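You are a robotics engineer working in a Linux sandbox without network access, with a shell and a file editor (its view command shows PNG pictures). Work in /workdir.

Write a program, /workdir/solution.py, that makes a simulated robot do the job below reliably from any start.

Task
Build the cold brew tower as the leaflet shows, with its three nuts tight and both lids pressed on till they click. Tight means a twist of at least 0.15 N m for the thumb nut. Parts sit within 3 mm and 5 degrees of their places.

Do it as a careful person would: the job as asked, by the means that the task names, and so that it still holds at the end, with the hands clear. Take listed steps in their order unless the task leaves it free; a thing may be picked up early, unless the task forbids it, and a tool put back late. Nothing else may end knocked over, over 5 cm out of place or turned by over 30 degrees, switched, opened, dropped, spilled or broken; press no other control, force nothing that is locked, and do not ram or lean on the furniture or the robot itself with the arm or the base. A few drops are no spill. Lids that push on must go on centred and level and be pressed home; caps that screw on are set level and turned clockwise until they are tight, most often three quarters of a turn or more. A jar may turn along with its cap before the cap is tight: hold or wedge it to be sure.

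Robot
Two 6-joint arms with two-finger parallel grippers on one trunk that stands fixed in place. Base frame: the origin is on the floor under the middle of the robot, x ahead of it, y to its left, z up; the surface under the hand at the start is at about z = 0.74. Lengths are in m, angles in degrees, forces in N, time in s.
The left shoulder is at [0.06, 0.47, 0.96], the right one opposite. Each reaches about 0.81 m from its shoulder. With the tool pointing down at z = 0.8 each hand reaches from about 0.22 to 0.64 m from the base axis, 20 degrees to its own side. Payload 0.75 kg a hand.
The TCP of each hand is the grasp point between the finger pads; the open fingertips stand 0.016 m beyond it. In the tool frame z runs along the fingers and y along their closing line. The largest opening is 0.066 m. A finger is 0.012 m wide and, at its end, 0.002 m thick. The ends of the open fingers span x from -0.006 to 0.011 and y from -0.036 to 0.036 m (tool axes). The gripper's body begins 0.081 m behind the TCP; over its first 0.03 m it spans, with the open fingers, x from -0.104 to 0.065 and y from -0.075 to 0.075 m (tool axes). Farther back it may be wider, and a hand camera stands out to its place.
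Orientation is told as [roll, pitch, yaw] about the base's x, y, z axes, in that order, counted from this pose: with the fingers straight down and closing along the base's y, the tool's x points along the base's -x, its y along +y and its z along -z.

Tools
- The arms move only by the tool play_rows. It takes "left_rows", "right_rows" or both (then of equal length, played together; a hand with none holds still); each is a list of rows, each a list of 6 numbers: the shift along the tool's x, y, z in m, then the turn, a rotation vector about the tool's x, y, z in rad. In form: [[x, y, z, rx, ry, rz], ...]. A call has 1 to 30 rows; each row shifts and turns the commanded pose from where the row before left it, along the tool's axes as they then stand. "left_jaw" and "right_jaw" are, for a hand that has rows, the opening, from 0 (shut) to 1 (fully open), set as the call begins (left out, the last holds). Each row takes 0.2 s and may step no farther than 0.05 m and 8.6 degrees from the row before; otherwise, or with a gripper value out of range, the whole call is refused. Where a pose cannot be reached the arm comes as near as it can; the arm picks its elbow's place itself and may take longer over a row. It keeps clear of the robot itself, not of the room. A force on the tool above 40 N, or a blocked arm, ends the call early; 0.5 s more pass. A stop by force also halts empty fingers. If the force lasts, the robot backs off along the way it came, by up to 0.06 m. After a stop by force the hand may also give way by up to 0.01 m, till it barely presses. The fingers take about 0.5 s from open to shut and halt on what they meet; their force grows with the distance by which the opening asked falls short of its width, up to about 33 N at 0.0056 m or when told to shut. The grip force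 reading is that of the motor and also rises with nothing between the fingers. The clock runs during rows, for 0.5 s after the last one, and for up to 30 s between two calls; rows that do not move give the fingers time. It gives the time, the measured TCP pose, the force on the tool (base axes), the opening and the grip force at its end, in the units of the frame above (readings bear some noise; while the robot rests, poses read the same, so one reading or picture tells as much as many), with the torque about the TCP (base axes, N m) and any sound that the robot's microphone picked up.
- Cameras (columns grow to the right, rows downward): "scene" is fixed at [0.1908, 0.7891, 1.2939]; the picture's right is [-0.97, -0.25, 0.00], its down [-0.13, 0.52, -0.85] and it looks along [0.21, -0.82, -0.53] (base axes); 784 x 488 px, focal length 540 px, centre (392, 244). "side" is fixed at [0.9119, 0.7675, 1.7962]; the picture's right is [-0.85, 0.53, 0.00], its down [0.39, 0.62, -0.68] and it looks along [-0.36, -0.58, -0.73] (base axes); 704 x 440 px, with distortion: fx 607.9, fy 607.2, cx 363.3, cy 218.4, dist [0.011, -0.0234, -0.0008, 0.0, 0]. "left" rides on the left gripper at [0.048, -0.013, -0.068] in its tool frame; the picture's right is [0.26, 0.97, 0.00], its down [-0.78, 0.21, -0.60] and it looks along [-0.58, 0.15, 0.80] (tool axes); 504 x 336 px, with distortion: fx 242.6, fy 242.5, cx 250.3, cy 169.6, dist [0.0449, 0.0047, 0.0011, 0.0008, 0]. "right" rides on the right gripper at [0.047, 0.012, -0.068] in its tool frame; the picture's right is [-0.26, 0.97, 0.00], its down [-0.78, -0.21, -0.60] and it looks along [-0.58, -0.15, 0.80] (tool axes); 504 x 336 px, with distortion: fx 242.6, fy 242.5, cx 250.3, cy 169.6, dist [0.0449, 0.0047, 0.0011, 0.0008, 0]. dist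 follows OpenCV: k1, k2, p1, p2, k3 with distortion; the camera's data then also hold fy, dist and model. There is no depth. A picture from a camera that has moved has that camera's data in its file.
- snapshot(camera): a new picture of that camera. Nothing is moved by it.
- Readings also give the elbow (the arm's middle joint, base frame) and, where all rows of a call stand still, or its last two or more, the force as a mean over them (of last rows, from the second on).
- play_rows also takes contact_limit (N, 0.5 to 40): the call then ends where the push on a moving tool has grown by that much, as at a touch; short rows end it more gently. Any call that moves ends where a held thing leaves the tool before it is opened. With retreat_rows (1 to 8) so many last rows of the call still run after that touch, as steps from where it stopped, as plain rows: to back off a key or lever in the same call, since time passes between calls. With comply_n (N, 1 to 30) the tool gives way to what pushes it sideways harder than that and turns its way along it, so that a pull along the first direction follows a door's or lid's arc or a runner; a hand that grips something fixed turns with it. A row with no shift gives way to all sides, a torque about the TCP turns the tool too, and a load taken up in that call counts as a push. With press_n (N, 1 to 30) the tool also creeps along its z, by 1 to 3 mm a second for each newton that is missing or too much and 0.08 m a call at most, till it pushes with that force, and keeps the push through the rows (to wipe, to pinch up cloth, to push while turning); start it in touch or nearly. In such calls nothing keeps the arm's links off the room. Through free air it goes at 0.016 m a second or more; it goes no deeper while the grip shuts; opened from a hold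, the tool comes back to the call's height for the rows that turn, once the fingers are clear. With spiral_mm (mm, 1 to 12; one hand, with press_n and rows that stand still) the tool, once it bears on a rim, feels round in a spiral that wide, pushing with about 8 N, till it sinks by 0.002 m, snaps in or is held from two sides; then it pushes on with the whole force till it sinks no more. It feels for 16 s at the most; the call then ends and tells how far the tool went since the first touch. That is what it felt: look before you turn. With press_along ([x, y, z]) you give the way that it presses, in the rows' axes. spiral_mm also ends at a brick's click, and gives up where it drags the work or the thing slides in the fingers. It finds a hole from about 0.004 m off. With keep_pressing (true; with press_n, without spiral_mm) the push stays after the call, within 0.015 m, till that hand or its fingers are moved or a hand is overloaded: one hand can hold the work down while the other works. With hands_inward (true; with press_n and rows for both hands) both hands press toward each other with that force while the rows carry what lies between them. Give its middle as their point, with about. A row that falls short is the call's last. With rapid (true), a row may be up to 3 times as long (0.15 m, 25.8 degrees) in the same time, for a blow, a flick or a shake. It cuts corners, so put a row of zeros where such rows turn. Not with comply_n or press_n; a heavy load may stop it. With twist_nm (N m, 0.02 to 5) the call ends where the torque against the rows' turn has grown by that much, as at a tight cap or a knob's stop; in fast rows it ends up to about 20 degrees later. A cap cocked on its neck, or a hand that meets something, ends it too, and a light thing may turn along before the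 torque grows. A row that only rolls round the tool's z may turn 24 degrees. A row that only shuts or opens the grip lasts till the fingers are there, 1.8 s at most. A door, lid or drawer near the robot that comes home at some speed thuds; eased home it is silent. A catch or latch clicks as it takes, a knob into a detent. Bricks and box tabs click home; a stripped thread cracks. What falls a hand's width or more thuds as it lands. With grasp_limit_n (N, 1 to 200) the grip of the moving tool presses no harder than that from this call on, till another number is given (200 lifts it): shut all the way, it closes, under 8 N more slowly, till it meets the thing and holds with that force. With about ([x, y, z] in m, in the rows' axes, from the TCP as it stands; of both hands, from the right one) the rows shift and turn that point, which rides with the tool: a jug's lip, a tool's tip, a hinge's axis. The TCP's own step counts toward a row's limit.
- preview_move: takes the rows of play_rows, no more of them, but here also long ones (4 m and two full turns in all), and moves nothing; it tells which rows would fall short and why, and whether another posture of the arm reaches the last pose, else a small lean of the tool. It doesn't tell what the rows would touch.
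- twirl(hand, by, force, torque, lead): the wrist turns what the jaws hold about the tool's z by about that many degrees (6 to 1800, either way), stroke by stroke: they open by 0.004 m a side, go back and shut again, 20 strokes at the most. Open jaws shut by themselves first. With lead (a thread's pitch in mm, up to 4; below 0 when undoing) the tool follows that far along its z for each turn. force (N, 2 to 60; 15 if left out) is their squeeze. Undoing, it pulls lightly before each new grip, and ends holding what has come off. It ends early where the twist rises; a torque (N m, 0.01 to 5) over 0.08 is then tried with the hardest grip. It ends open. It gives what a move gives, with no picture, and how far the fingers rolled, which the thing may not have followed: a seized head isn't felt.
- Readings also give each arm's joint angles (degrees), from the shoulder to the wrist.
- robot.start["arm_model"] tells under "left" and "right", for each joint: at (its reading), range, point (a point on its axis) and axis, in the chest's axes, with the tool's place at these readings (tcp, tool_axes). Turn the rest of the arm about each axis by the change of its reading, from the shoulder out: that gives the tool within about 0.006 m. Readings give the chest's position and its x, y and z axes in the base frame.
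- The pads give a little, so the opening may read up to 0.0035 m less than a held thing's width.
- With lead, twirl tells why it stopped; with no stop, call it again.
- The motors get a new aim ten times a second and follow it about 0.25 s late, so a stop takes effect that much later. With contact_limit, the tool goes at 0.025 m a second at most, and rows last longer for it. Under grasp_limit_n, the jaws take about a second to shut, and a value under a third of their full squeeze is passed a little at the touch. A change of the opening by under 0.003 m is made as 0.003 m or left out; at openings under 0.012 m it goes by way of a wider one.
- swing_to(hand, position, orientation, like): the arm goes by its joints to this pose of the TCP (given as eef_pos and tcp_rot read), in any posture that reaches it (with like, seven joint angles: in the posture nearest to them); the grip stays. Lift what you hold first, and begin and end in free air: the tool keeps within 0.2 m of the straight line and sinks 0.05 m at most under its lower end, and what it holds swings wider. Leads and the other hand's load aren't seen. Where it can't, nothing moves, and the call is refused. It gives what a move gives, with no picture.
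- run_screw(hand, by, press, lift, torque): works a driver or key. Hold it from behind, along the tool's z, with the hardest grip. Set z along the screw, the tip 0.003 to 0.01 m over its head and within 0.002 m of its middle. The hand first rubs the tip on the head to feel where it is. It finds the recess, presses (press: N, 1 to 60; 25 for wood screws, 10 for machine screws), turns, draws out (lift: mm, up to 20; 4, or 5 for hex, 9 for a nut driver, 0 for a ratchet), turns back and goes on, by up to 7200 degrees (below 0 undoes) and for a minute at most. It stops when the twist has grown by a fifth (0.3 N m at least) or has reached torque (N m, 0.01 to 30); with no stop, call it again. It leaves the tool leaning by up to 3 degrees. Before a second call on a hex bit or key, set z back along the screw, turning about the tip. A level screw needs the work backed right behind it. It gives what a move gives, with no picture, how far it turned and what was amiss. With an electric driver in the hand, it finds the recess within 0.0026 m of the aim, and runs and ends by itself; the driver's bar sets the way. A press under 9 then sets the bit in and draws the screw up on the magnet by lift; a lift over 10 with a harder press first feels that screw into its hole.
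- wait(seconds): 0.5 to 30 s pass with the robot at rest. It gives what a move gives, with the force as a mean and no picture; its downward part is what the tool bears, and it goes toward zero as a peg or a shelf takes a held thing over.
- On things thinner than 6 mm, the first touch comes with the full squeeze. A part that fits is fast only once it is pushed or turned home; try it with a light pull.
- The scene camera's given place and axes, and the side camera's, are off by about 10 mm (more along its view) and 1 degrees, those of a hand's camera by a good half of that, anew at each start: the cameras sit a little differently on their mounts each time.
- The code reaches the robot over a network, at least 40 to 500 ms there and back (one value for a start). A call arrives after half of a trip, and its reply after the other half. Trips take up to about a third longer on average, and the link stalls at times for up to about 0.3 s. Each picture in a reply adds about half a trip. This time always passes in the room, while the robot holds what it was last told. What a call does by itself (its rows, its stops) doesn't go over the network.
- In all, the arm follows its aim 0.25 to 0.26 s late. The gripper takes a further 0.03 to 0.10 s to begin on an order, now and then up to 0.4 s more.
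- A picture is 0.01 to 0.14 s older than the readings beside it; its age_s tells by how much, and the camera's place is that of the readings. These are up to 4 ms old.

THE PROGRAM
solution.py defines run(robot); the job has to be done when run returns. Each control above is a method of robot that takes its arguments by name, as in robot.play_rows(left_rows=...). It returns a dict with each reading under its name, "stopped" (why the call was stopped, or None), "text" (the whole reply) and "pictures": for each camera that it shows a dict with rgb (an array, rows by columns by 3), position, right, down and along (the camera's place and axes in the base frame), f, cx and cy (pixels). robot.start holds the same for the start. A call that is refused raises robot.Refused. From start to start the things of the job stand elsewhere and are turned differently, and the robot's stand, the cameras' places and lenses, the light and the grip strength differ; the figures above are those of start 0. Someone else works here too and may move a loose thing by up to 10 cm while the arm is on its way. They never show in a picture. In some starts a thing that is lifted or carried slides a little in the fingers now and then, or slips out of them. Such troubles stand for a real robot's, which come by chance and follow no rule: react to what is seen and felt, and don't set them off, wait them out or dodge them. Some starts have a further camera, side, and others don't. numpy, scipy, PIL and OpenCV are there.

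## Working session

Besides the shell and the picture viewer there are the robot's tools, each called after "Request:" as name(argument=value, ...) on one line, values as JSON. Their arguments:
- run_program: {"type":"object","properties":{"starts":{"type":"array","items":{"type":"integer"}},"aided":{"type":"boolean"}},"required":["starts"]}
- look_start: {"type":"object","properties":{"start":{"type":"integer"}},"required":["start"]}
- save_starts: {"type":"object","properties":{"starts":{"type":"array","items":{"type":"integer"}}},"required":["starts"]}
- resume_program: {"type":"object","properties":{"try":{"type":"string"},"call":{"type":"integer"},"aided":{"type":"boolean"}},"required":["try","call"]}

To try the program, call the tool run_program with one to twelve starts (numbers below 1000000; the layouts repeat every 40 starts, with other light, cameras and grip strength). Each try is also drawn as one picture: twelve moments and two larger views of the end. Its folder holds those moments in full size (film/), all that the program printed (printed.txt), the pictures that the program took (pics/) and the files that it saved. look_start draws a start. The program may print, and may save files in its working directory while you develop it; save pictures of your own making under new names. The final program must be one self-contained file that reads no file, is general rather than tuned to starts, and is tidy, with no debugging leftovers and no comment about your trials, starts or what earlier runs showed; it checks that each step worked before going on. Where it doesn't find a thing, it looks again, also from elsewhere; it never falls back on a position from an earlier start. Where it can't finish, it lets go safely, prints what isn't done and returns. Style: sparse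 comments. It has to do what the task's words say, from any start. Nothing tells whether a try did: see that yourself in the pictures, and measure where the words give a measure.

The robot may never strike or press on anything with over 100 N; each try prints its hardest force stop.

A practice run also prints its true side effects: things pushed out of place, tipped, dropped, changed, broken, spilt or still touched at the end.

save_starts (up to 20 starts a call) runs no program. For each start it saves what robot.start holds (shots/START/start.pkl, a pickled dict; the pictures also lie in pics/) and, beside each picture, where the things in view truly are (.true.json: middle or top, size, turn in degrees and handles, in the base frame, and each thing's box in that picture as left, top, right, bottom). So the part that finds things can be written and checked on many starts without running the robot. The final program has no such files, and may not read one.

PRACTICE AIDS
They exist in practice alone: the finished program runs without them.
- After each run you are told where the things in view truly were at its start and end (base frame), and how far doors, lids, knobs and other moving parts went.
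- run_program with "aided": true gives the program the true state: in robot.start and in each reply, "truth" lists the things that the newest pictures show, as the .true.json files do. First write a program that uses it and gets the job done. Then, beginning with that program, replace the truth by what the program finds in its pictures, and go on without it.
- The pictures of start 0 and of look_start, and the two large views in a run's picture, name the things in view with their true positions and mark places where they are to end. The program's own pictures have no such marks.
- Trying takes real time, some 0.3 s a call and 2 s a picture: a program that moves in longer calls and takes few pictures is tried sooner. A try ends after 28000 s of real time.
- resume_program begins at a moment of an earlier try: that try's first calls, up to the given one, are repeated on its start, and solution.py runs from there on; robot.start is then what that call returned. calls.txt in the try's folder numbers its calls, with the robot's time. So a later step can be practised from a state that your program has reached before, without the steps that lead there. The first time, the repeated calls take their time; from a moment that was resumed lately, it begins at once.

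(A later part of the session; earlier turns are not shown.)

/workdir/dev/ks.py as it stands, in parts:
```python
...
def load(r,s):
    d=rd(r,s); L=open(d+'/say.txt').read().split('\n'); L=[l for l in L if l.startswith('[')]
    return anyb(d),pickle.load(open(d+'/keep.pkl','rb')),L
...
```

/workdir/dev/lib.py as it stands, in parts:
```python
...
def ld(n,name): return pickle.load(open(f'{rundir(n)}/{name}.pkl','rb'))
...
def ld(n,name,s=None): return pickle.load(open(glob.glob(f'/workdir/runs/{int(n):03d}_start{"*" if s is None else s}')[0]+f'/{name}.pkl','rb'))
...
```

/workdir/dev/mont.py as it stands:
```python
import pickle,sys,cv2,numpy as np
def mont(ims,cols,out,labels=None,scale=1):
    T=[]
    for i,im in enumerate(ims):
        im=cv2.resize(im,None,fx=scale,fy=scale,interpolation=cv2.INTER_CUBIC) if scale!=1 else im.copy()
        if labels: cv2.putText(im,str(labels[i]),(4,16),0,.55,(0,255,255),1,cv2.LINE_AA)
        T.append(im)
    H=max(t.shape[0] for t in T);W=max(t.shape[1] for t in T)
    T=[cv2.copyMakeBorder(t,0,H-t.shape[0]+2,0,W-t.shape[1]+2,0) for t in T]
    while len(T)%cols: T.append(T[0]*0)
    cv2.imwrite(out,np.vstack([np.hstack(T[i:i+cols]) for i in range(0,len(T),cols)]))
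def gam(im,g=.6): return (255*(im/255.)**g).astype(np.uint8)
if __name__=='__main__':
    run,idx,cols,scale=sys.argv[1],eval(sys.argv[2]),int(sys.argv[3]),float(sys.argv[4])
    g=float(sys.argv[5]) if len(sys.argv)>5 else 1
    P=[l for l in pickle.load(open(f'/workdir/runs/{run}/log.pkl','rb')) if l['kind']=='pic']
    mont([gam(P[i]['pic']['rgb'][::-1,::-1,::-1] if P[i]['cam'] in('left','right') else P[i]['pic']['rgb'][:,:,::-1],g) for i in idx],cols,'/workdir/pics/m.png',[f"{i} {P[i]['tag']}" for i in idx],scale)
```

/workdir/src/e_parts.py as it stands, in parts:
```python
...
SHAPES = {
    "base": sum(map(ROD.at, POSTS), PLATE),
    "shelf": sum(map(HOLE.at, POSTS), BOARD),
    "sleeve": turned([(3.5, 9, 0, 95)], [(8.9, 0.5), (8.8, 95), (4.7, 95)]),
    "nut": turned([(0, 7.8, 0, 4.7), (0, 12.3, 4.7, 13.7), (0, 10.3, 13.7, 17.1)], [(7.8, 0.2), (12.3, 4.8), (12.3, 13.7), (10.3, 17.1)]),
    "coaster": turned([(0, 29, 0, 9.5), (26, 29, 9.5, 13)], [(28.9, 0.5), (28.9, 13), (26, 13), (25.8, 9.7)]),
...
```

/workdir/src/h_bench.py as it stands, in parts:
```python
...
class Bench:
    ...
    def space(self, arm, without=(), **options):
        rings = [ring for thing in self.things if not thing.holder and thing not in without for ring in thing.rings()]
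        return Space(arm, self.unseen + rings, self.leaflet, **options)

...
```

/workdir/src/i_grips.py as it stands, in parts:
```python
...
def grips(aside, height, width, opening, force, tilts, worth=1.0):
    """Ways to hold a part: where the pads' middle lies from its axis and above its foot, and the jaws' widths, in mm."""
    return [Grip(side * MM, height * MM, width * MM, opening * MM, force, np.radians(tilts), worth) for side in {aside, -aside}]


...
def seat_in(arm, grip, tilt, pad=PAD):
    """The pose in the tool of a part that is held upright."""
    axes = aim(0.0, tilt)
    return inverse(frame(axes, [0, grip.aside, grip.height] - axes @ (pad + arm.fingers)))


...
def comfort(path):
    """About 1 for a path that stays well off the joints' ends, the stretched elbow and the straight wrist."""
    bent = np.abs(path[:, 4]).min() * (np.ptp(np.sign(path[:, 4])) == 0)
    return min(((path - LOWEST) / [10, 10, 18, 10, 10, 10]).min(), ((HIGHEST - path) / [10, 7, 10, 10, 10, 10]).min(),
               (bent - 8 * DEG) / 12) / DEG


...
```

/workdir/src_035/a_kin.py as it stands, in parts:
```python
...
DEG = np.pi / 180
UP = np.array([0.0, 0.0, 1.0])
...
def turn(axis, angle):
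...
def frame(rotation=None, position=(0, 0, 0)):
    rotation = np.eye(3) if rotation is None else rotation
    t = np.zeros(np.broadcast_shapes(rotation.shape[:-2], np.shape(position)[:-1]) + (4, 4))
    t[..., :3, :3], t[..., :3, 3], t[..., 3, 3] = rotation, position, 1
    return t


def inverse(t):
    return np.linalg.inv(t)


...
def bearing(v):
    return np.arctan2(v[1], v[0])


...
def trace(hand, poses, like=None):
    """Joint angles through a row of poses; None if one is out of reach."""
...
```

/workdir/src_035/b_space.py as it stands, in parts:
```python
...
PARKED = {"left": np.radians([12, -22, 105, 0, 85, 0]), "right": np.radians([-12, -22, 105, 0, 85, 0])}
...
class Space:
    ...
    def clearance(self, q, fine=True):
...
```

```bash
cd /workdir/dev; cat > m9.py <<'EOF'
from ks import *
import sys
name=sys.argv[1]
for r,s in [(35,s) for s in range(212,224)]:
    b,K,L=load(r,s); C={c[0]:c for c in ld(r,'calls',s)}
    i0=[i for i,l in enumerate(L) if '===== '+name in l][0]
    i1=next(i for i in range(i0+1,len(L)) if '=====' in L[i] or i==len(L)-1)
    seg=L[i0:i1]
    hand=[l.split()[3+len(name.split())+1] for l in seg if '] plan ' in l][-1]
    out=[]
    for tag in ('probed','lower'):
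        n=[int(l[1:].split()[0]) for l in seg if f'] {tag} ' in l][-1]
        p=lambda k: np.array(C[k][3][hand+'_eef_pos'])*1000
        k=n+1
        while hand+'_eef_pos' not in C[k][3]: k+=1
        out.append(f"{tag} next({C[k][1][:4]}) {p(k)-p(n)}")
    print(s,hand,*out)
EOF
for n in filter cup beaker tank; do echo $n; OMP_NUM_THREADS=1 python3 m9.py $n 2>&1 | tail -12; done
```

```text
filter
212 right probed next(wait) [ 0.  -0.1 -0.5] lower next(play) [ 0.1 -0.4 -1.9]
213 right probed next(wait) [-0.1 -0.1 -0.4] lower next(play) [-0.2 -0.3 -1.4]
214 right probed next(wait) [-0.1 -0.1 -0.3] lower next(play) [-0.2  0.5  0.1]
215 right probed next(wait) [-0.2 -0.1 -0.3] lower next(play) [ 0.4 -0.6 -1.1]
216 right probed next(wait) [ 0.  -0.2 -0.5] lower next(play) [ 0.  -0.1 -0.5]
217 right probed next(wait) [-0.1 -0.1 -0.4] lower next(play) [ 0.1 -0.5 -1.1]
218 right probed next(wait) [-0.1 -0.2 -0.4] lower next(play) [-0.3  0.  -0.6]
219 right probed next(wait) [-0.1 -0.1 -0.4] lower next(play) [-0.7  0.2 -2. ]
220 right probed next(wait) [-0.1 -0.1 -0.3] lower next(play) [ 0.1 -0.1 -1.8]
221 right probed next(wait) [-0.2 -0.1 -0.3] lower next(play) [0.1 0.  0. ]
222 right probed next(wait) [ 0.1 -0.2 -0.4] lower next(play) [ 0.1 -0.1 -0.3]
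223 right probed next(wait) [-0.1 -0.1 -0.3] lower next(play) [-0.6 -0.3 -1.1]
cup
212 right probed next(wait) [0.2 0.2 0.2] lower next(play) [ 0.7 -0.4 -1.1]
213 right probed next(play) [-0.2 -0.1 -0.3] lower next(play) [ 0.7 -0.3  0.1]
214 right probed next(wait) [0.2 0.1 0.1] lower next(play) [ 0.  -0.1  0. ]
215 right probed next(wait) [ 0.  -0.1 -0.1] lower next(play) [0.3 0.4 0.2]
216 right probed next(wait) [0.1 0.2 0.2] lower next(play) [ 0.4 -0.6 -2.3]
217 right probed next(play) [0.1 0.2 0.2] lower next(play) [ 0.  -0.1  0. ]
218 right probed next(wait) [0.  0.2 0.1] lower next(play) [-0.2 -0.1 -1.1]
219 right probed next(wait) [ 0.  -0.1 -0.3] lower next(play) [-0.6 -0.2 -2.1]
220 right probed next(wait) [ 0.  -0.3 -0.6] lower next(play) [-0.4 -0.2 -1.5]
221 right probed next(wait) [0.1 0.2 0.2] lower next(play) [-1.6  0.3 -0.5]
222 right probed next(wait) [0.1 0.2 0.2] lower next(play) [-1.2 -0.1 -1.1]
223 right probed next(wait) [-0.2  0.  -0.2] lower next(play) [-0.2  0.  -1.5]
beaker
212 right probed next(wait) [0.  0.2 0. ] lower next(play) [-1.  -0.3 -0.8]
213 right probed next(wait) [0.1 0.2 0.1] lower next(play) [-0.2 -1.6 -1.7]
214 right probed next(wait) [0.  0.1 0. ] lower next(play) [-0.4  0.   0. ]
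215 right probed next(wait) [0.  0.2 0. ] lower next(play) [ 0.9 -1.1 -0.7]
216 right probed next(wait) [0.1 0.2 0. ] lower next(play) [-1.1 -0.1 -0.9]
217 right probed next(wait) [ 0.2  0.1 -0.3] lower next(play) [ 0.  -0.8 -0.6]
218 right probed next(wait) [0.1 0.2 0. ] lower next(play) [-0.5 -0.1 -0.3]
219 right probed next(wait) [0.1 0.2 0. ] lower next(play) [-0.8 -0.2 -0.2]
220 right probed next(wait) [0.  0.2 0.1] lower next(play) [-0.8 -0.6 -1.5]
221 right probed next(wait) [0.1 0.2 0. ] lower next(play) [-0.1  0.1  0. ]
222 right probed next(wait) [0.2 0.1 0.1] lower next(play) [-1.1  0.  -1.1]
223 right probed next(wait) [0.2 0.1 0. ] lower next(play) [ 0.9 -0.7 -1.2]
tank
213 right probed next(wait) [ 0.   0.  -0.4] lower next(play) [-0.1  0.1 -0.9]
214 right probed next(wait) [ 0.  -0.1 -0.4] lower next(play) [ 0.   0.2 -2.2]
215 right probed next(wait) [-0.1  0.  -0.3] lower next(play) [0.  0.1 0. ]
216 right probed next(wait) [-0.2 -0.1  0. ] lower next(play) [0.  0.6 0.2]
217 right probed next(wait) [ 0.   0.  -0.4] lower next(play) [-0.5 -0.3 -1.5]
218 right probed next(wait) [ 0.  -0.2  0. ] lower next(play) [-0.2 -0.7 -3. ]
219 right probed next(wait) [-0.1 -0.1 -0.4] lower next(play) [-0.3  0.3 -1.5]
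Traceback (most recent call last):
  File "/workdir/dev/m9.py", line 9, in <module>
    hand=[l.split()[3+len(name.split())+1] for l in seg if '] plan ' in l][-1]
         ~~~~~~~~~~~~~~~~~~~~~~~~~~~~~~~~~~~~~~~~~~~~~~~~~~~~~~~~~~~~~~~~~^^^^
IndexError: list index out of range
```

```bash
cd /workdir/dev; cat > m10.py <<'EOF'
from lib import *
import sys
s,a,z=map(int,sys.argv[1:4])
for c in ld(35,'calls',s):
    if a<=c[0]<=z:
        o=c[3]; print(c[0],c[1],[k for k in c[2] if 'rows' in k or 'jaw' in k], c[2].get('camera',''), o.get('time'), o.get('right_eef_pos'),o.get('right_tcp_rot'),o.get('right_joint angles'))
EOF
python3 m10.py 214 768 784
```

```text
768 snapshot [] right None None None None
769 play_rows ['right_rows']  1450.4 [0.3341, -0.1275, 0.9774] [-1.3, -21.5, 64.7] [49.4, 4.1, 0.0, 103.6, 5.5, 51.3, -17.7]
770 play_rows ['right_rows']  1452.0 [0.3338, -0.1282, 0.9659] [-1.2, -21.2, 64.7] [49.4, 4.8, 0.0, 105.0, 5.6, 49.5, -18.1]
771 play_rows ['right_rows']  1453.4 [0.3342, -0.1282, 0.9615] [-1.3, -21.3, 64.7] [49.3, 5.1, 0.0, 105.5, 5.7, 48.6, -18.2]
772 wait []  1454.8 [0.3341, -0.1283, 0.9612] [-1.3, -21.3, 64.7] [49.3, 5.2, 0.0, 105.6, 5.7, 48.6, -18.2]
773 snapshot [] left None None None None
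774 play_rows ['left_rows']  1457.6 [0.3339, -0.1283, 0.9606] [-1.2, -21.2, 64.7] [49.3, 5.2, 0.0, 105.6, 5.8, 48.5, -18.2]
775 play_rows ['left_rows']  1461.0 [0.3341, -0.1289, 0.9597] [-1.2, -21.1, 64.7] [49.3, 5.2, 0.0, 105.7, 5.8, 48.5, -18.2]
776 swing_to []  1462.0 [0.3341, -0.129, 0.9596] [-1.2, -21.1, 64.6] [49.3, 5.2, 0.0, 105.7, 5.8, 48.5, -18.2]
777 play_rows ['left_rows']  1463.8 [0.3341, -0.1291, 0.9593] [-1.2, -21.1, 64.6] [49.2, 5.2, 0.0, 105.7, 5.8, 48.5, -18.3]
778 play_rows ['left_rows']  1465.8 [0.334, -0.1292, 0.9593] [-1.2, -21.1, 64.6] [49.2, 5.3, 0.0, 105.8, 5.8, 48.5, -18.3]
779 snapshot [] left None None None None
780 snapshot [] right None None None None
781 play_rows ['right_rows']  1468.7 [0.3343, -0.1298, 0.9306] [-1.3, -21.7, 64.9] [49.1, 7.1, 0.0, 109.4, 6.7, 42.4, -19.7]
782 play_rows ['right_rows', 'right_jaw']  1470.1 [0.3341, -0.1293, 0.9307] [-1.1, -21.8, 64.7] [49.1, 7.1, 0.0, 109.4, 6.9, 42.3, -19.7]
783 play_rows ['right_rows']  1471.4 [0.3352, -0.1301, 0.9423] [-0.9, -21.6, 64.0] [48.9, 6.3, 0.0, 108.1, 6.7, 44.7, -18.9]
784 play_rows ['right_rows']  1473.6 [0.3366, -0.1298, 1.0047] [-0.7, -21.7, 63.4] [48.7, 2.7, 0.0, 100.1, 5.7, 56.1, -16.9]
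```

```bash
cd /workdir/dev; cat > n2.py <<'EOF'
from lib import *
for s in (212,213,214,215,216,217,218,219,221,222):
    b=ld(35,'cp_18',s)
    for t in b.things: t.shape=SHAPES[t.name]
    base=b.built[0]; f=[t for t in b.built if t.name=='filter'][0]
    for a in b.arms: a.reading=PARKED[a.hand]-a.offset; a.ahead=[]
    out=[]
    for arm in b.arms:
        best=[]
        sp=b.space(arm,width=0.024)
        for tilt in range(60,96,5):
            grip=grips(0,57,12.6,24,10,[tilt])[0]
            for az in range(-180,180,5):
                tool=frame(turn(2,az*DEG),f.place)@inverse(seat_in(arm,grip,tilt*DEG))
                path=trace(arm.hand,[tool@frame(None,-d*UP) for d in (0.07,0.035,0)])
                if path is None or comfort(path)<0: continue
                cl=[sp.clearance(q) for q in path]
                sp2=b.space(arm,[f],width=0.024)
                best.append((round(min(comfort(path),min(cl[:2])/0.009,sp2.clearance(path[-1])/0.009),2),tilt,az,round(comfort(path),2),round(sp2.clearance(path[-1])*1000,1),np.round(np.array(cl)*1000,1).tolist()))
        out.append((arm.hand,sorted(best)[::-1][:2]))
    print(s,(base.place*1000).round(),round(np.degrees(bearing(base.seat[:,0]))),*out,sep='\n   ')
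EOF
OMP_NUM_THREADS=1 timeout 550 python3 n2.py
```

```text
212
   [339. -26. 743.]
   -4
   ('left', [(np.float32(0.21), 90, 0, np.float64(1.98), np.float32(1.9), [21.8, 12.5, 1.9]), (np.float32(0.21), 90, -65, np.float64(1.13), np.float32(1.9), [4.699999809265137, 2.4000000953674316, 1.899999976158142])])
   ('right', [(np.float32(0.22), 90, 120, np.float64(2.59), np.float32(2.0), [27.600000381469727, 13.100000381469727, 2.0]), (np.float32(0.21), 90, 55, np.float64(0.5), np.float32(1.9), [5.400000095367432, 3.0999999046325684, 1.899999976158142])])
213
   [359. -62. 741.]
   -4
   ('left', [(np.float32(0.22), 90, -65, np.float64(1.73), np.float32(2.0), [4.400000095367432, 3.5, 2.0]), (np.float32(0.22), 90, -125, np.float64(1.32), np.float32(2.0), [27.200000762939453, 12.699999809265137, 2.0])])
   ('right', [(np.float32(0.27), 90, 120, np.float64(2.21), np.float32(2.4), [28.399999618530273, 13.699999809265137, 2.4000000953674316]), (np.float32(0.26), 90, 115, np.float64(2.41), np.float32(2.3), [28.399999618530273, 13.600000381469727, 2.299999952316284])])
214
   [ 346. -117.  744.]
   -13
   ('left', [(np.float32(0.21), 90, -15, np.float64(0.38), np.float32(1.9), [23.2, 12.3, 1.9]), (np.float32(0.21), 90, -20, np.float64(0.75), np.float32(1.9), [23.2, 12.3, 1.9])])
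   ('right', [(np.float32(0.28), 90, 105, np.float64(1.39), np.float32(2.5), [28.299999237060547, 13.800000190734863, 2.5]), (np.float32(0.27), 90, 110, np.float64(1.68), np.float32(2.4), [28.299999237060547, 13.699999809265137, 2.4000000953674316])])
215
   [351. -78. 742.]
   -3
   ('left', [(np.float32(0.22), 90, -130, np.float64(0.6), np.float32(1.9), [27.200000762939453, 12.699999809265137, 1.899999976158142]), (np.float32(0.18), 90, 5, np.float64(0.69), np.float32(1.6), [21.1, 13.2, 1.6])])
   ('right', [(np.float32(0.23), 90, -5, np.float64(2.05), np.float32(2.1), [21.1, 13.2, 2.1]), (np.float32(0.23), 90, -10, np.float64(2.22), np.float32(2.1), [21.1, 13.2, 2.1])])
216
   [324. -21. 740.]
   -13
   ('left', [(np.float32(0.21), 90, -75, np.float64(0.91), np.float32(1.9), [6.099999904632568, 2.9000000953674316, 1.899999976158142]), (np.float32(0.2), 90, -130, np.float64(2.25), np.float32(1.8), [26.399999618530273, 12.600000381469727, 1.7999999523162842])])
   ('right', [(np.float32(0.22), 90, -20, np.float64(1.2), np.float32(1.9), [19.6, 13.1, 1.9]), (np.float32(0.21), 90, -5, np.float64(1.84), np.float32(1.9), [19.6, 13.0, 1.9])])
217
   [362. -17. 741.]
   -7
   ('left', [(np.float32(0.2), 90, -70, np.float64(1.1), np.float32(1.8), [5.800000190734863, 3.0, 1.7999999523162842]), (np.float32(0.2), 90, -125, np.float64(2.08), np.float32(1.8), [26.700000762939453, 12.600000381469727, 1.7999999523162842])])
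   ('right', [(np.float32(0.22), 90, -10, np.float64(2.32), np.float32(1.9), [20.2, 13.0, 1.9]), (np.float32(0.22), 90, -15, np.float64(1.96), np.float32(2.0), [20.2, 13.1, 2.0])])
218
   [353. -19. 742.]
   -16
   ('left', [(np.float32(0.23), 90, -20, np.float64(0.39), np.float32(2.0), [21.6, 13.2, 2.0]), (np.float32(0.22), 90, -25, np.float64(0.61), np.float32(2.0), [21.6, 13.1, 2.0])])
   ('right', [(np.float32(0.23), 90, -15, np.float64(1.86), np.float32(2.1), [21.6, 13.2, 2.1]), (np.float32(0.23), 90, -20, np.float64(1.43), np.float32(2.0), [21.6, 13.2, 2.0])])
219
   [338. -19. 744.]
   -8
   ('left', [(np.float32(0.23), 90, -135, np.float64(1.33), np.float32(2.1), [27.299999237060547, 13.199999809265137, 2.0999999046325684]), (np.float32(0.22), 90, -125, np.float64(2.58), np.float32(2.0), [27.200000762939453, 13.100000381469727, 2.0])])
   ('right', [(np.float32(0.21), 90, 50, np.float64(0.69), np.float32(1.9), [4.800000190734863, 1.899999976158142, 1.899999976158142]), (np.float32(0.21), 90, -5, np.float64(2.03), np.float32(1.9), [23.2, 12.1, 1.9])])
221
   [349. -53. 742.]
   -3
   ('left', [(np.float32(0.2), 90, -60, np.float64(1.57), np.float32(1.9), [2.700000047683716, 1.7999999523162842, 1.899999976158142]), (np.float32(0.18), 90, -125, np.float64(1.71), np.float32(1.7), [27.200000762939453, 12.600000381469727, 1.7000000476837158])])
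   ('right', [(np.float32(0.27), 90, 125, np.float64(1.96), np.float32(2.4), [28.799999237060547, 13.699999809265137, 2.4000000953674316]), (np.float32(0.26), 90, 120, np.float64(2.33), np.float32(2.4), [28.799999237060547, 13.600000381469727, 2.4000000953674316])])
222
   [346. -16. 745.]
   -14
   ('left', [(np.float32(0.25), 90, -130, np.float64(1.82), np.float32(2.2), [27.899999618530273, 13.5, 2.200000047683716]), (np.float32(0.25), 90, -135, np.float64(1.06), np.float32(2.3), [28.0, 13.5, 2.299999952316284])])
   ('right', [(np.float32(0.21), 90, 45, np.float64(0.78), np.float32(1.9), [4.800000190734863, 2.700000047683716, 1.899999976158142]), (np.float32(0.21), 90, -10, np.float64(2.17), np.float32(1.9), [24.1, 12.1, 1.9])])
```

```bash
cd /workdir/dev; cat > n2.py <<'EOF'
from lib import *
for s in (212,214,216,219,221):
    b=ld(35,'cp_18',s)
    for t in b.things: t.shape=SHAPES[t.name]
    base=b.built[0]; f=[t for t in b.built if t.name=='filter'][0]
    for a in b.arms: a.reading=PARKED[a.hand]-a.offset; a.ahead=[]
    out=[]
    for arm in b.arms:
        best=[]
        sp2=b.space(arm,[f],width=0.024)
        for tilt,h in itertools.product((82,86,90,94),(59,60,61,62,63)):
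            grip=grips(0,h,12.6,24,10,[tilt])[0]
            for az in (0,120,-120):
                tool=frame(turn(2,az*DEG+bearing(base.seat[:,0])),f.place)@inverse(seat_in(arm,grip,tilt*DEG))
                path=trace(arm.hand,[tool@frame(None,-d*UP) for d in (0.07,0.035,0.012,0)])
                if path is None or comfort(path)<0: continue
                cl=[sp2.clearance(q) for q in path]
                best.append((round(float(min(comfort(path),min(cl)/0.009)),2),tilt,h,az,round(float(comfort(path)),2),[round(float(c)*1000,1) for c in cl]))
        out.append((arm.hand,sorted(best)[::-1][:3]))
    print(s,(base.place*1000).round(),round(np.degrees(bearing(base.seat[:,0]))),*out,sep='\n   ')
EOF
OMP_NUM_THREADS=1 timeout 550 python3 n2.py; cat ../src/f_fit.py
```

```text
212
   [339. -26. 743.]
   -4
   ('left', [(0.05, 90, 59, -120, 2.59, [25.3, 11.6, 3.8, 0.5]), (-0.06, 90, 60, -120, 2.61, [24.3, 10.7, 2.8, -0.5]), (-0.17, 90, 61, -120, 2.62, [23.4, 9.7, 1.8, -1.5])])
   ('right', [(0.39, 94, 60, 0, 2.0, [13.9, 13.0, 6.9, 3.5]), (0.37, 94, 61, 0, 2.0, [14.9, 13.9, 7.1, 3.3]), (0.28, 94, 59, 0, 2.0, [12.9, 12.2, 5.9, 2.5])])
214
   [ 346. -117.  744.]
   -13
   ('left', [(0.06, 90, 59, 0, 0.23, [25.2, 11.7, 3.8, 0.5]), (-0.05, 90, 60, 0, 0.23, [24.4, 10.7, 2.8, -0.5]), (-0.17, 90, 61, 0, 0.23, [23.4, 9.7, 1.8, -1.5])])
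   ('right', [(0.47, 94, 61, 120, 1.31, [29.6, 15.0, 7.9, 4.3]), (0.4, 94, 60, 120, 1.29, [30.0, 14.2, 7.3, 3.6]), (0.38, 94, 62, 120, 1.32, [28.6, 15.0, 6.9, 3.4])])
216
   [324. -21. 740.]
   -13
   ('left', [(0.38, 94, 60, -120, 1.56, [29.0, 13.1, 6.8, 3.4]), (0.31, 94, 61, -120, 1.58, [28.0, 14.0, 6.2, 2.8]), (0.27, 94, 59, -120, 1.54, [29.9, 12.3, 5.8, 2.4])])
   ('right', [(0.44, 94, 61, 0, 1.54, [12.7, 14.3, 7.6, 4.0]), (0.38, 94, 60, 0, 1.54, [11.7, 13.5, 6.9, 3.4]), (0.34, 94, 62, 0, 1.53, [13.7, 14.7, 6.6, 3.1])])
219
   [338. -19. 744.]
   -8
   ('left', [(0.4, 94, 60, -120, 2.04, [29.6, 13.6, 7.1, 3.6]), (0.36, 94, 61, -120, 2.05, [28.7, 14.4, 6.8, 3.2]), (0.29, 94, 59, -120, 2.02, [30.0, 12.8, 6.1, 2.6])])
   ('right', [(0.36, 94, 61, 0, 2.05, [16.3, 13.6, 6.9, 3.2]), (0.34, 94, 60, 0, 2.05, [15.3, 12.7, 6.5, 3.0]), (0.29, 94, 59, 0, 2.05, [14.3, 11.9, 5.8, 2.6])])
221
   [349. -53. 742.]
   -3
   ('left', [(-0.39, 82, 59, 0, 2.18, [13.8, 1.0, -3.3, -3.5]), (-0.39, 82, 59, -120, 2.44, [14.8, 2.0, -3.3, -3.5]), (-0.4, 86, 62, -120, 2.27, [17.3, 3.7, -3.2, -3.6])])
   ('right', [(0.5, 94, 61, 120, 2.24, [30.0, 14.8, 8.0, 4.5]), (0.4, 94, 60, 120, 2.24, [30.0, 14.0, 7.2, 3.6]), (0.39, 94, 62, 120, 2.24, [29.0, 15.4, 7.0, 3.5])])


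# ---------------------------------------------------------------- fitting shapes to pictures

def behind_rings(eye, points, rings, slack):
    """Which points the rings, grown by slack, hide from an eye; all in the rings' frame."""
    ray = (points - eye)[:, None]
    start = eye[:2] - rings[:, :2]
    inner, outer, low, high = (rings[:, 2:] + np.array([-1, 1, -1, 1]) * slack).T
    rise = np.where(np.abs(ray[..., 2]) < 1e-9, 1e-9, ray[..., 2])
    first, last = np.clip(np.sort([(low - eye[2]) / rise, (high - eye[2]) / rise], 0), 0, 1)
    flat = ray[..., :2]
    nearest = np.clip(-(flat * start).sum(-1) / ((flat * flat).sum(-1) + 1e-12), first, last)
    at_first, at_last, at_nearest = (norm(start + t[..., None] * flat) for t in (first, last, nearest))
    return ((last > first) & (at_nearest < outer) & ((np.maximum(at_first, at_last) > inner) | (rings[:, 2] == 0))).any(1)


def behind_hands(view, points):
    hidden = np.zeros(len(points), bool)
    for arm in (view.arm, view.arm.partner):
        back = inverse(view.tools[arm.hand] @ frame(None, arm.fingers))
        eye, ends = carry(back, view.eye), carry(back, points)
        for planes in hand_planes(arm.hand, round(view.widths[arm.hand] / MM))[:2 if arm is view.arm else None]:
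            outside = planes[:, :3] @ eye + planes[:, 3] - 0.7 * MM
            closing = (ends - eye) @ planes[:, :3].T
            t = -outside / np.where(np.abs(closing) < 1e-12, 1e-12, closing)
            hidden |= np.where(closing < 0, t, 0).max(1) < np.minimum(np.where(closing >= 0, t, 1).min(1), 1)
    return hidden


def in_sight(view, points, things, own=None):
    pixels = view.project(points)
    seen = ((pixels > 4) & (pixels < np.array(view.rgb.shape[1::-1]) - 5)).all(1) & ~behind_hands(view, points)
    for thing in things:
        if not thing.shape.glass and seen.any():
            back = inverse(thing.seen_in(view))
            seen[seen] = ~behind_rings(carry(back, view.eye), carry(back, points[seen]), thing.shape.opaque,
                                       -0.25 * MM if thing is own else 0.3 * MM)
    return seen


def outline(thing, view, things):
    """Points of a thing's edges that a view shows, and the edges' directions, in the thing's frame."""
    pose, points, along = thing.seen_in(view), [np.zeros((0, 3))], [np.zeros((0, 3))]
    eye = carry(inverse(pose), view.eye)
    for x, y, radius, z in thing.shape.rims:
        step = 4 * norm(eye - [x, y, z]) / view.focal[0]
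        angles = np.linspace(0, 2 * np.pi, int(np.clip(2 * np.pi * radius / step, 12, 120)), endpoint=False)
        out = np.column_stack([np.cos(angles), np.sin(angles), 0 * angles])
        points.append([x, y, z] + radius * out)
        along.append(np.cross(UP, out))
    for x, y, radius, low, high in thing.shape.walls:
        away = eye[:2] - [x, y]
        if norm(away) > 1.2 * radius:
            step = 4 * norm(eye - [x, y, (low + high) / 2]) ** 2 / norm(away) / view.focal[0]
            levels = spaced(low + MM, high - MM, min(step, max((high - low) / 8, MM)))[:, None] * UP
            for side in (-1, 1):
                points.append([x, y, 0] + radius * heading(bearing(away) + side * np.arccos(radius / norm(away))) + levels)
                along.append(0 * levels + UP)
    points, along = np.vstack(points), np.vstack(along)
    seen = in_sight(view, carry(pose, points), {thing, *things} - thing.covers, thing)
    return points[seen], along[seen]


def edge_points(thing, view, things):
    """For each edge point: its pixel, the edge's direction, a step across it, and the steps per twist of the thing."""
    points, along = outline(thing, view, things)
    pose = thing.seen_in(view)
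    nudges = [along] + [0 * points + axis for axis in np.eye(3)]
    pixels = view.project(carry(pose, points))
    tangent, *shifts = (view.project(carry(pose, points + 1e-5 * nudge)) - pixels for nudge in nudges)
    tangent = unit(tangent)
    normal = tangent[:, ::-1] * [1, -1]
    grain = np.maximum(0.14 / norm(carry(pose, points) - view.eye), 1)[:, None]
    slope = np.column_stack([(shift * normal).sum(1) for shift in shifts]) / 1e-5 / grain
    return pixels, tangent, grain * normal, np.hstack([slope, np.cross(points, slope)])


def edge_profiles(thing, view, things, reach):
    """For each edge point: the contrast across the edge, every half step, and the steps per twist of the thing."""
    pixels, tangent, across, slopes = edge_points(thing, view, things)
    if not len(pixels):
        return np.zeros((0, 4 * reach + 1)), slopes
    line = pixels[:, None] + across[:, None] * np.arange(-reach - 6, reach + 6.1, 0.5)[:, None]
    colours = sum(view.sample(view.tones, line + k * tangent[:, None], cv2.INTER_CUBIC) for k in (-1.3, 0, 1.3)) / 3
    change = (ndimage.gaussian_filter1d(colours, 1.1, axis=1, order=1) ** 2).sum(2)
    contrast = 2 * np.sqrt(ndimage.gaussian_filter1d(change, 2.2 if thing.shape.glass else 0.6, axis=1))
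    contrast = contrast / (contrast + 12)
    contrast = contrast - 0.7 * ndimage.gaussian_filter1d(contrast, 7, axis=1)
    if thing.name in YELLOW:
        logs = np.log(np.maximum(colours, 0) + 5) / GAMMA - np.log(view.arm.white)
        yellow = ndimage.maximum_filter1d(ndimage.gaussian_filter1d(logs[..., 1] - logs[..., 2], 1.1, axis=1), 11, axis=1)
        contrast = contrast * np.clip((yellow / YELLOW[thing.name] - 0.35) / 0.3, 0.1, 1)
    return contrast[:, 12:-12], slopes


def read_off(profiles, shifts):
    index = np.clip(np.rint(2 * shifts).astype(int) + profiles.shape[1] // 2, 0, profiles.shape[1] - 1)
    return profiles[np.arange(len(profiles)), index]


def best_step(profiles, slopes, used):
    """Searches steps of about unit size, ever more narrowly, for the one that puts most edges on contrast."""
    rng, size = np.random.default_rng(0), len(used)
    guesses = np.vstack([np.zeros(size), rng.normal(size=(1500, size))])
    stride = np.linalg.cholesky(np.linalg.inv(slopes.T @ slopes / len(slopes) + np.eye(size)))
    for blur in (1.6, 1.0, 0.6, 0.4):
        soft = ndimage.gaussian_filter1d(profiles, 2 * blur, axis=1)
        soft[:, [0, -1]] = soft.mean()
        scores = read_off(soft, guesses @ slopes.T).mean(1) - 0.0015 * norm(guesses + used) ** 2
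        best = guesses[np.argsort(-scores)[:30]]
        guesses = np.vstack([best, (best + rng.normal(size=(25, 30, size)) @ stride.T * blur * 0.6).reshape(-1, size)])
    return best[0]


def nearest_peaks(profiles):
    """Offset in pixels and height of the contrast's peak that best explains each edge point."""
    offsets = (np.arange(profiles.shape[1]) - profiles.shape[1] // 2) / 2
    before, here, after = profiles[:, :-2], profiles[:, 1:-1], profiles[:, 2:]
    heights = np.where((here > before) & (here >= after), np.maximum(here, 0), 0)
    pick = np.arange(len(here)), (heights * np.exp(-0.5 * (offsets[1:-1] / 1.3) ** 2)).argmax(1)
    bend = np.minimum(before[pick] + after[pick] - 2 * here[pick], -1e-6)
    return offsets[1:-1][pick[1]] + np.clip((before[pick] - after[pick]) / (4 * bend), -0.3, 0.3), heights[pick]


def remember(members):
    """A function that brings things and views back to where they are now."""
    states = [(member, dict(vars(member))) for member in members]
    return lambda: [vars(member).update(state) for member, state in states]


class Play:
    """How far things or views may be off together: twists in the axes of an anchor.

    spread holds their standard deviations, or is a matrix whose columns are such twists."""

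    def __init__(self, anchor, spread, members=None):
        self.anchor, self.members = anchor, [anchor] if members is None else members
        self.spread, self.used = np.diag(spread) if np.ndim(spread) == 1 else spread, np.zeros(6)

    def effect(self, part, view):
        """The twist of a part, as a view has it, for each unit of a step."""
        t = inverse(part.seen_in(view)) @ self.anchor.seen_in(view)
        sign = (part in self.members) - (view in self.members and part.holder is not view.arm)
        return sign * np.block([[t[:3, :3], skew(t[:3, 3]) @ t[:3, :3]], [np.zeros((3, 3)), t[:3, :3]]]) @ self.spread

    def move(self, step):
        seat, twist, self.used = self.anchor.seat, self.spread @ step, self.used + step
        for member in self.members:
            if isinstance(member, View):
                member.move(twisted(self.anchor.seen_in(member), twist) @ inverse(self.anchor.seen_in(member)))
            else:
                member.seat = twisted(seat, twist) @ inverse(seat) @ member.seat


def edges(plays, parts, views, things, reach):
    """Profiles of the parts' edge points, their slopes for the plays' steps, and the part and view of each."""
    profiles, slopes, owners = [], [], []
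    for (i, part), (k, view) in itertools.product(enumerate(parts), enumerate(views)):
        profile, slope = edge_profiles(part, view, things, reach)
        profiles.append(profile)
        slopes.append(np.hstack([slope @ play.effect(part, view) for play in plays]))
        owners.append(np.tile([i, k], (len(slope), 1)))
    return np.vstack(profiles), np.vstack(slopes), tuple(np.vstack(owners).T)


def advance(plays, step):
    for play, own in zip(plays, step.reshape(-1, 6)):
        play.move(own)


def seek(plays, parts, views, things, scales=(1.0, 0.35)):
    """Uses the plays to bring the parts' edges roughly onto the pictures' contrasts."""
    for scale in scales if views else ():
        slopes = edges(plays, parts, views, things, 1)[1]
        if len(slopes) >= 10:
            reach = int(np.clip(3 * scale * np.percentile(norm(slopes), 90), 3, 45))
            profiles, slopes, _ = edges(plays, parts, views, things, reach)
            advance(plays, scale * best_step(profiles, scale * slopes, scale * np.concatenate([play.used for play in plays])))


def refine(plays, parts, views, things, worth=1.0):
    """Brings edges onto the contrasts next to them; gives, by part and view, how many were found and how many sought."""
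    found, sought = np.zeros((2, len(parts), len(views)))
    for slack in (0.9, 0.6, 0.5):
        profiles, slopes, owners = edges(plays, parts, views, things, 3) if views else ([], [], [])
        if len(slopes) < 10:
            return found, sought
        offsets, heights = nearest_peaks(profiles)
        trust = np.broadcast_to(worth, len(parts))[owners[0]] * np.minimum(heights / 0.2, 1) ** 2
        used, step = np.concatenate([play.used for play in plays]), np.zeros(6 * len(plays))
        for _ in range(5):
            weights = trust / (1 + ((offsets - slopes @ step) / slack) ** 2) ** 2
            step = np.linalg.solve(slopes.T * weights @ slopes + np.eye(len(step)), slopes.T @ (weights * offsets) - used)
        advance(plays, step)
    np.add.at(found, owners, (heights > 0.09) & (np.abs(offsets - slopes @ step) < 0.9))
    np.add.at(sought, owners, 1)
    return found, sought


def fit(thing, views, things, spread):
    """Moves a thing, about as far as spread allows, onto its edges; gives the share of them found, and how many."""
    plays = [Play(thing, spread)]
    seek(plays, [thing], views, things)
    found, sought = refine(plays, [thing], views, things)
    return found.sum() / max(sought.sum(), 1), found.sum()
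```

```bash
cd /workdir/dev; cat fake3.py; echo ------; cat fake4.py; echo -----; cat fake0.py | head -90; cat ed.py
```

```text
# dry run from a stored checkpoint: fake3.py RUN START FROM [TO]; vision is stubbed
from fake0 import *
class Fake3(Fake):
    turns=0;snap='';next=.006
    def play_rows(s,**kw):
        for h in SHOULDER:
            if h+'_jaw' in kw: s.w[h]=kw[h+'_jaw']*.066 or s.next
        o=super().play_rows(**kw)
        if 'twist_nm' in kw:
            s.turns+=1
            if s.turns>3: o['stopped']='stopped: the torque grew'
        return o
    def wait(s,seconds): s.t+=seconds;return s.reply()
    def reply(s):
        o=super().reply();o['heard']=s.snap
        for h in SHOULDER: o[h+'_wrist_torque']=[0,0,.07]
        return o
def fake(run,s,cp=0):
    f=Fake3(0);R=sol.REC=sol.Rec(f);b=sol.restore(R,f'/workdir/runs/0{run}_start{s}/cp_{cp}.pkl')
    for t in b.things: t.astray=False
    for a in b.arms: f.q[a.hand]=a.reading-lag(a.hand,a.reading)[0]
    f.snapshot=lambda camera:{'pictures':{camera:dict(f.start['pictures'][camera],position=[9,9,9])}}
    sol.fit=lambda *a,**k:(.8,200);sol.likeness=lambda *a,**k:1.;sol.keep=lambda *a:0;sol.save=lambda *a:0
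    sol.seek=lambda *a,**k:0
    sol.refine=lambda plays,parts,views,*a:(np.full((len(parts),len(views)),90.),np.full((len(parts),len(views)),100.))
    l0=sol.lag;sol.lag=lambda h,q:(l0(h,q)[0],0*l0(h,q)[1])
    t0=sol.Hands.take;h0=sol.Builder.hold_post;p0=sol.Builder.press
    def take(self,arm,thing,grip,*a): f.next=grip.width;return t0(self,arm,thing,grip,*a)
    def hold(self,arm,grip,*a): f.next=grip.width;h0(self,arm,grip,*a);f.next=.024 if grip.width>.01 else .006;f.turns=0
    def press(self,*a): f.snap='snap';p0(self,*a);f.snap=''
    sol.Hands.take=take;sol.Builder.hold_post=hold;sol.Builder.press=press
    def say(*a):
        if a[0] in SHOW: print(f'[{R.n} {f.t:.0f} {time.process_time():.0f}]',*a,flush=True)
    sol.say=say
    return b
SHOW=('making room','plan','slide','stand','press','TROUBLE','screw','relay','start thread','set down','viewpoints','bring')
if __name__=='__main__':
    run,s,n=map(int,sys.argv[1:4]);b=fake(run,s)
    if n:
        b.stand()
        for st in LEAFLET[:n]:
            t=[t for t in b.things if t.name==st.name and t not in b.built][0];t.seat=b.target(st);b.built.append(t)
    for st in LEAFLET[n:int(sys.argv[4]) if len(sys.argv)>4 else None]: b.carry_out(st)
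    b.finish();print('end',time.process_time())
------
import fake3
from fake3 import *
fake3.SHOW=fake3.SHOW+('MIDDLE','middle plan','grip')
for s in (116,160,164,168):
    b=fake(31,s,3)
    g0=sol.Hands.grasp
    def grasp(self,arm,thing,grip,*a,g0=g0): arm.robot.r.next=grip.width; return g0(self,arm,thing,grip,*a)
    sol.Hands.grasp=grasp
    for t in b.things: t.shape=SHAPES[t.name]
    b.built[2].seat=shifted(b.built[2].seat,np.array([.002,.001,0]))
    b.persist(b.centre); print([t.name for t in b.built],[(t.place*1000).round(1) for t in b.built])
    sol.Hands.grasp=g0
-----
from lib import *
import os
os.chdir('/tmp')
class Fake:
    Refused=Exception
    def __init__(s,n):
        s.start=pickle.load(open(f'/workdir/shots/{n}/start.pkl','rb'));s.t=0
        s.q={h:np.radians(np.delete(s.start[h+'_joint angles'],2))*SENSE[h] for h in SHOULDER};s.w={h:.066 for h in SHOULDER}
    def reply(s):
        o={'stopped':None,'time':s.t}
        for h,q in s.q.items():
            q=q+lag(h,q)[0];T=forward(h,q)
            o.update({h+'_joint angles':np.insert(np.degrees(q)*SENSE[h],2,0),h+'_eef_pos':T[:3,3],h+'_tcp_rot':Rotation.from_matrix(T[:3,:3]@DOWN.T).as_euler('xyz',degrees=True),h+'_grip_width':s.w[h],h+'_wrist_force':[0,0,0]})
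        return o
    def swing_to(s,hand,position,orientation,like):
        s.q[hand]=joints(hand,from_reading(position,orientation),np.radians(np.delete(like,2))*SENSE[hand]);s.t+=2;return s.reply()
    def play_rows(s,**kw):
        for h in SHOULDER:
            rows=kw.get(h+'_rows')
            if rows is None: continue
            assert 1<=len(rows)<=30
            T=forward(h,s.q[h])
            for r in np.array(rows):
                assert norm(r[:3])<=.05 and norm(r[3:])<=8.6*DEG
                T=twisted(T,r);s.q[h]=joints(h,T,s.q[h]);assert s.q[h] is not None
            s.t+=.2*len(rows)+.6
        return s.reply()
    def snapshot(s,camera): return {'pictures':s.start['pictures']}
if __name__=='__main__':
    sol.calibrate=lambda a,v,l:l;sol.save=lambda *a:0
    exec(open('/workdir/dev/'+sys.argv[1]).read(),sol.__dict__);sol.SETTLE=False
    sol.run(Fake(int(sys.argv[2])))
def sub(p,*pairs):
    if isinstance(pairs[0],str): pairs=list(zip(pairs[::2],pairs[1::2]))
    p='/workdir/src/'+p;s=open(p).read()
    for a,b in pairs:
        assert s.count(a)==1,(s.count(a),a)
        s=s.replace(a,b)
    open(p,'w').write(s)
def between(p,a,b,new):
    p='/workdir/src/'+p;s=open(p).read();i=s.index(a);j=s.index(b,i) if b else len(s)
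    open(p,'w').write(s[:i]+new+s[j:])
```

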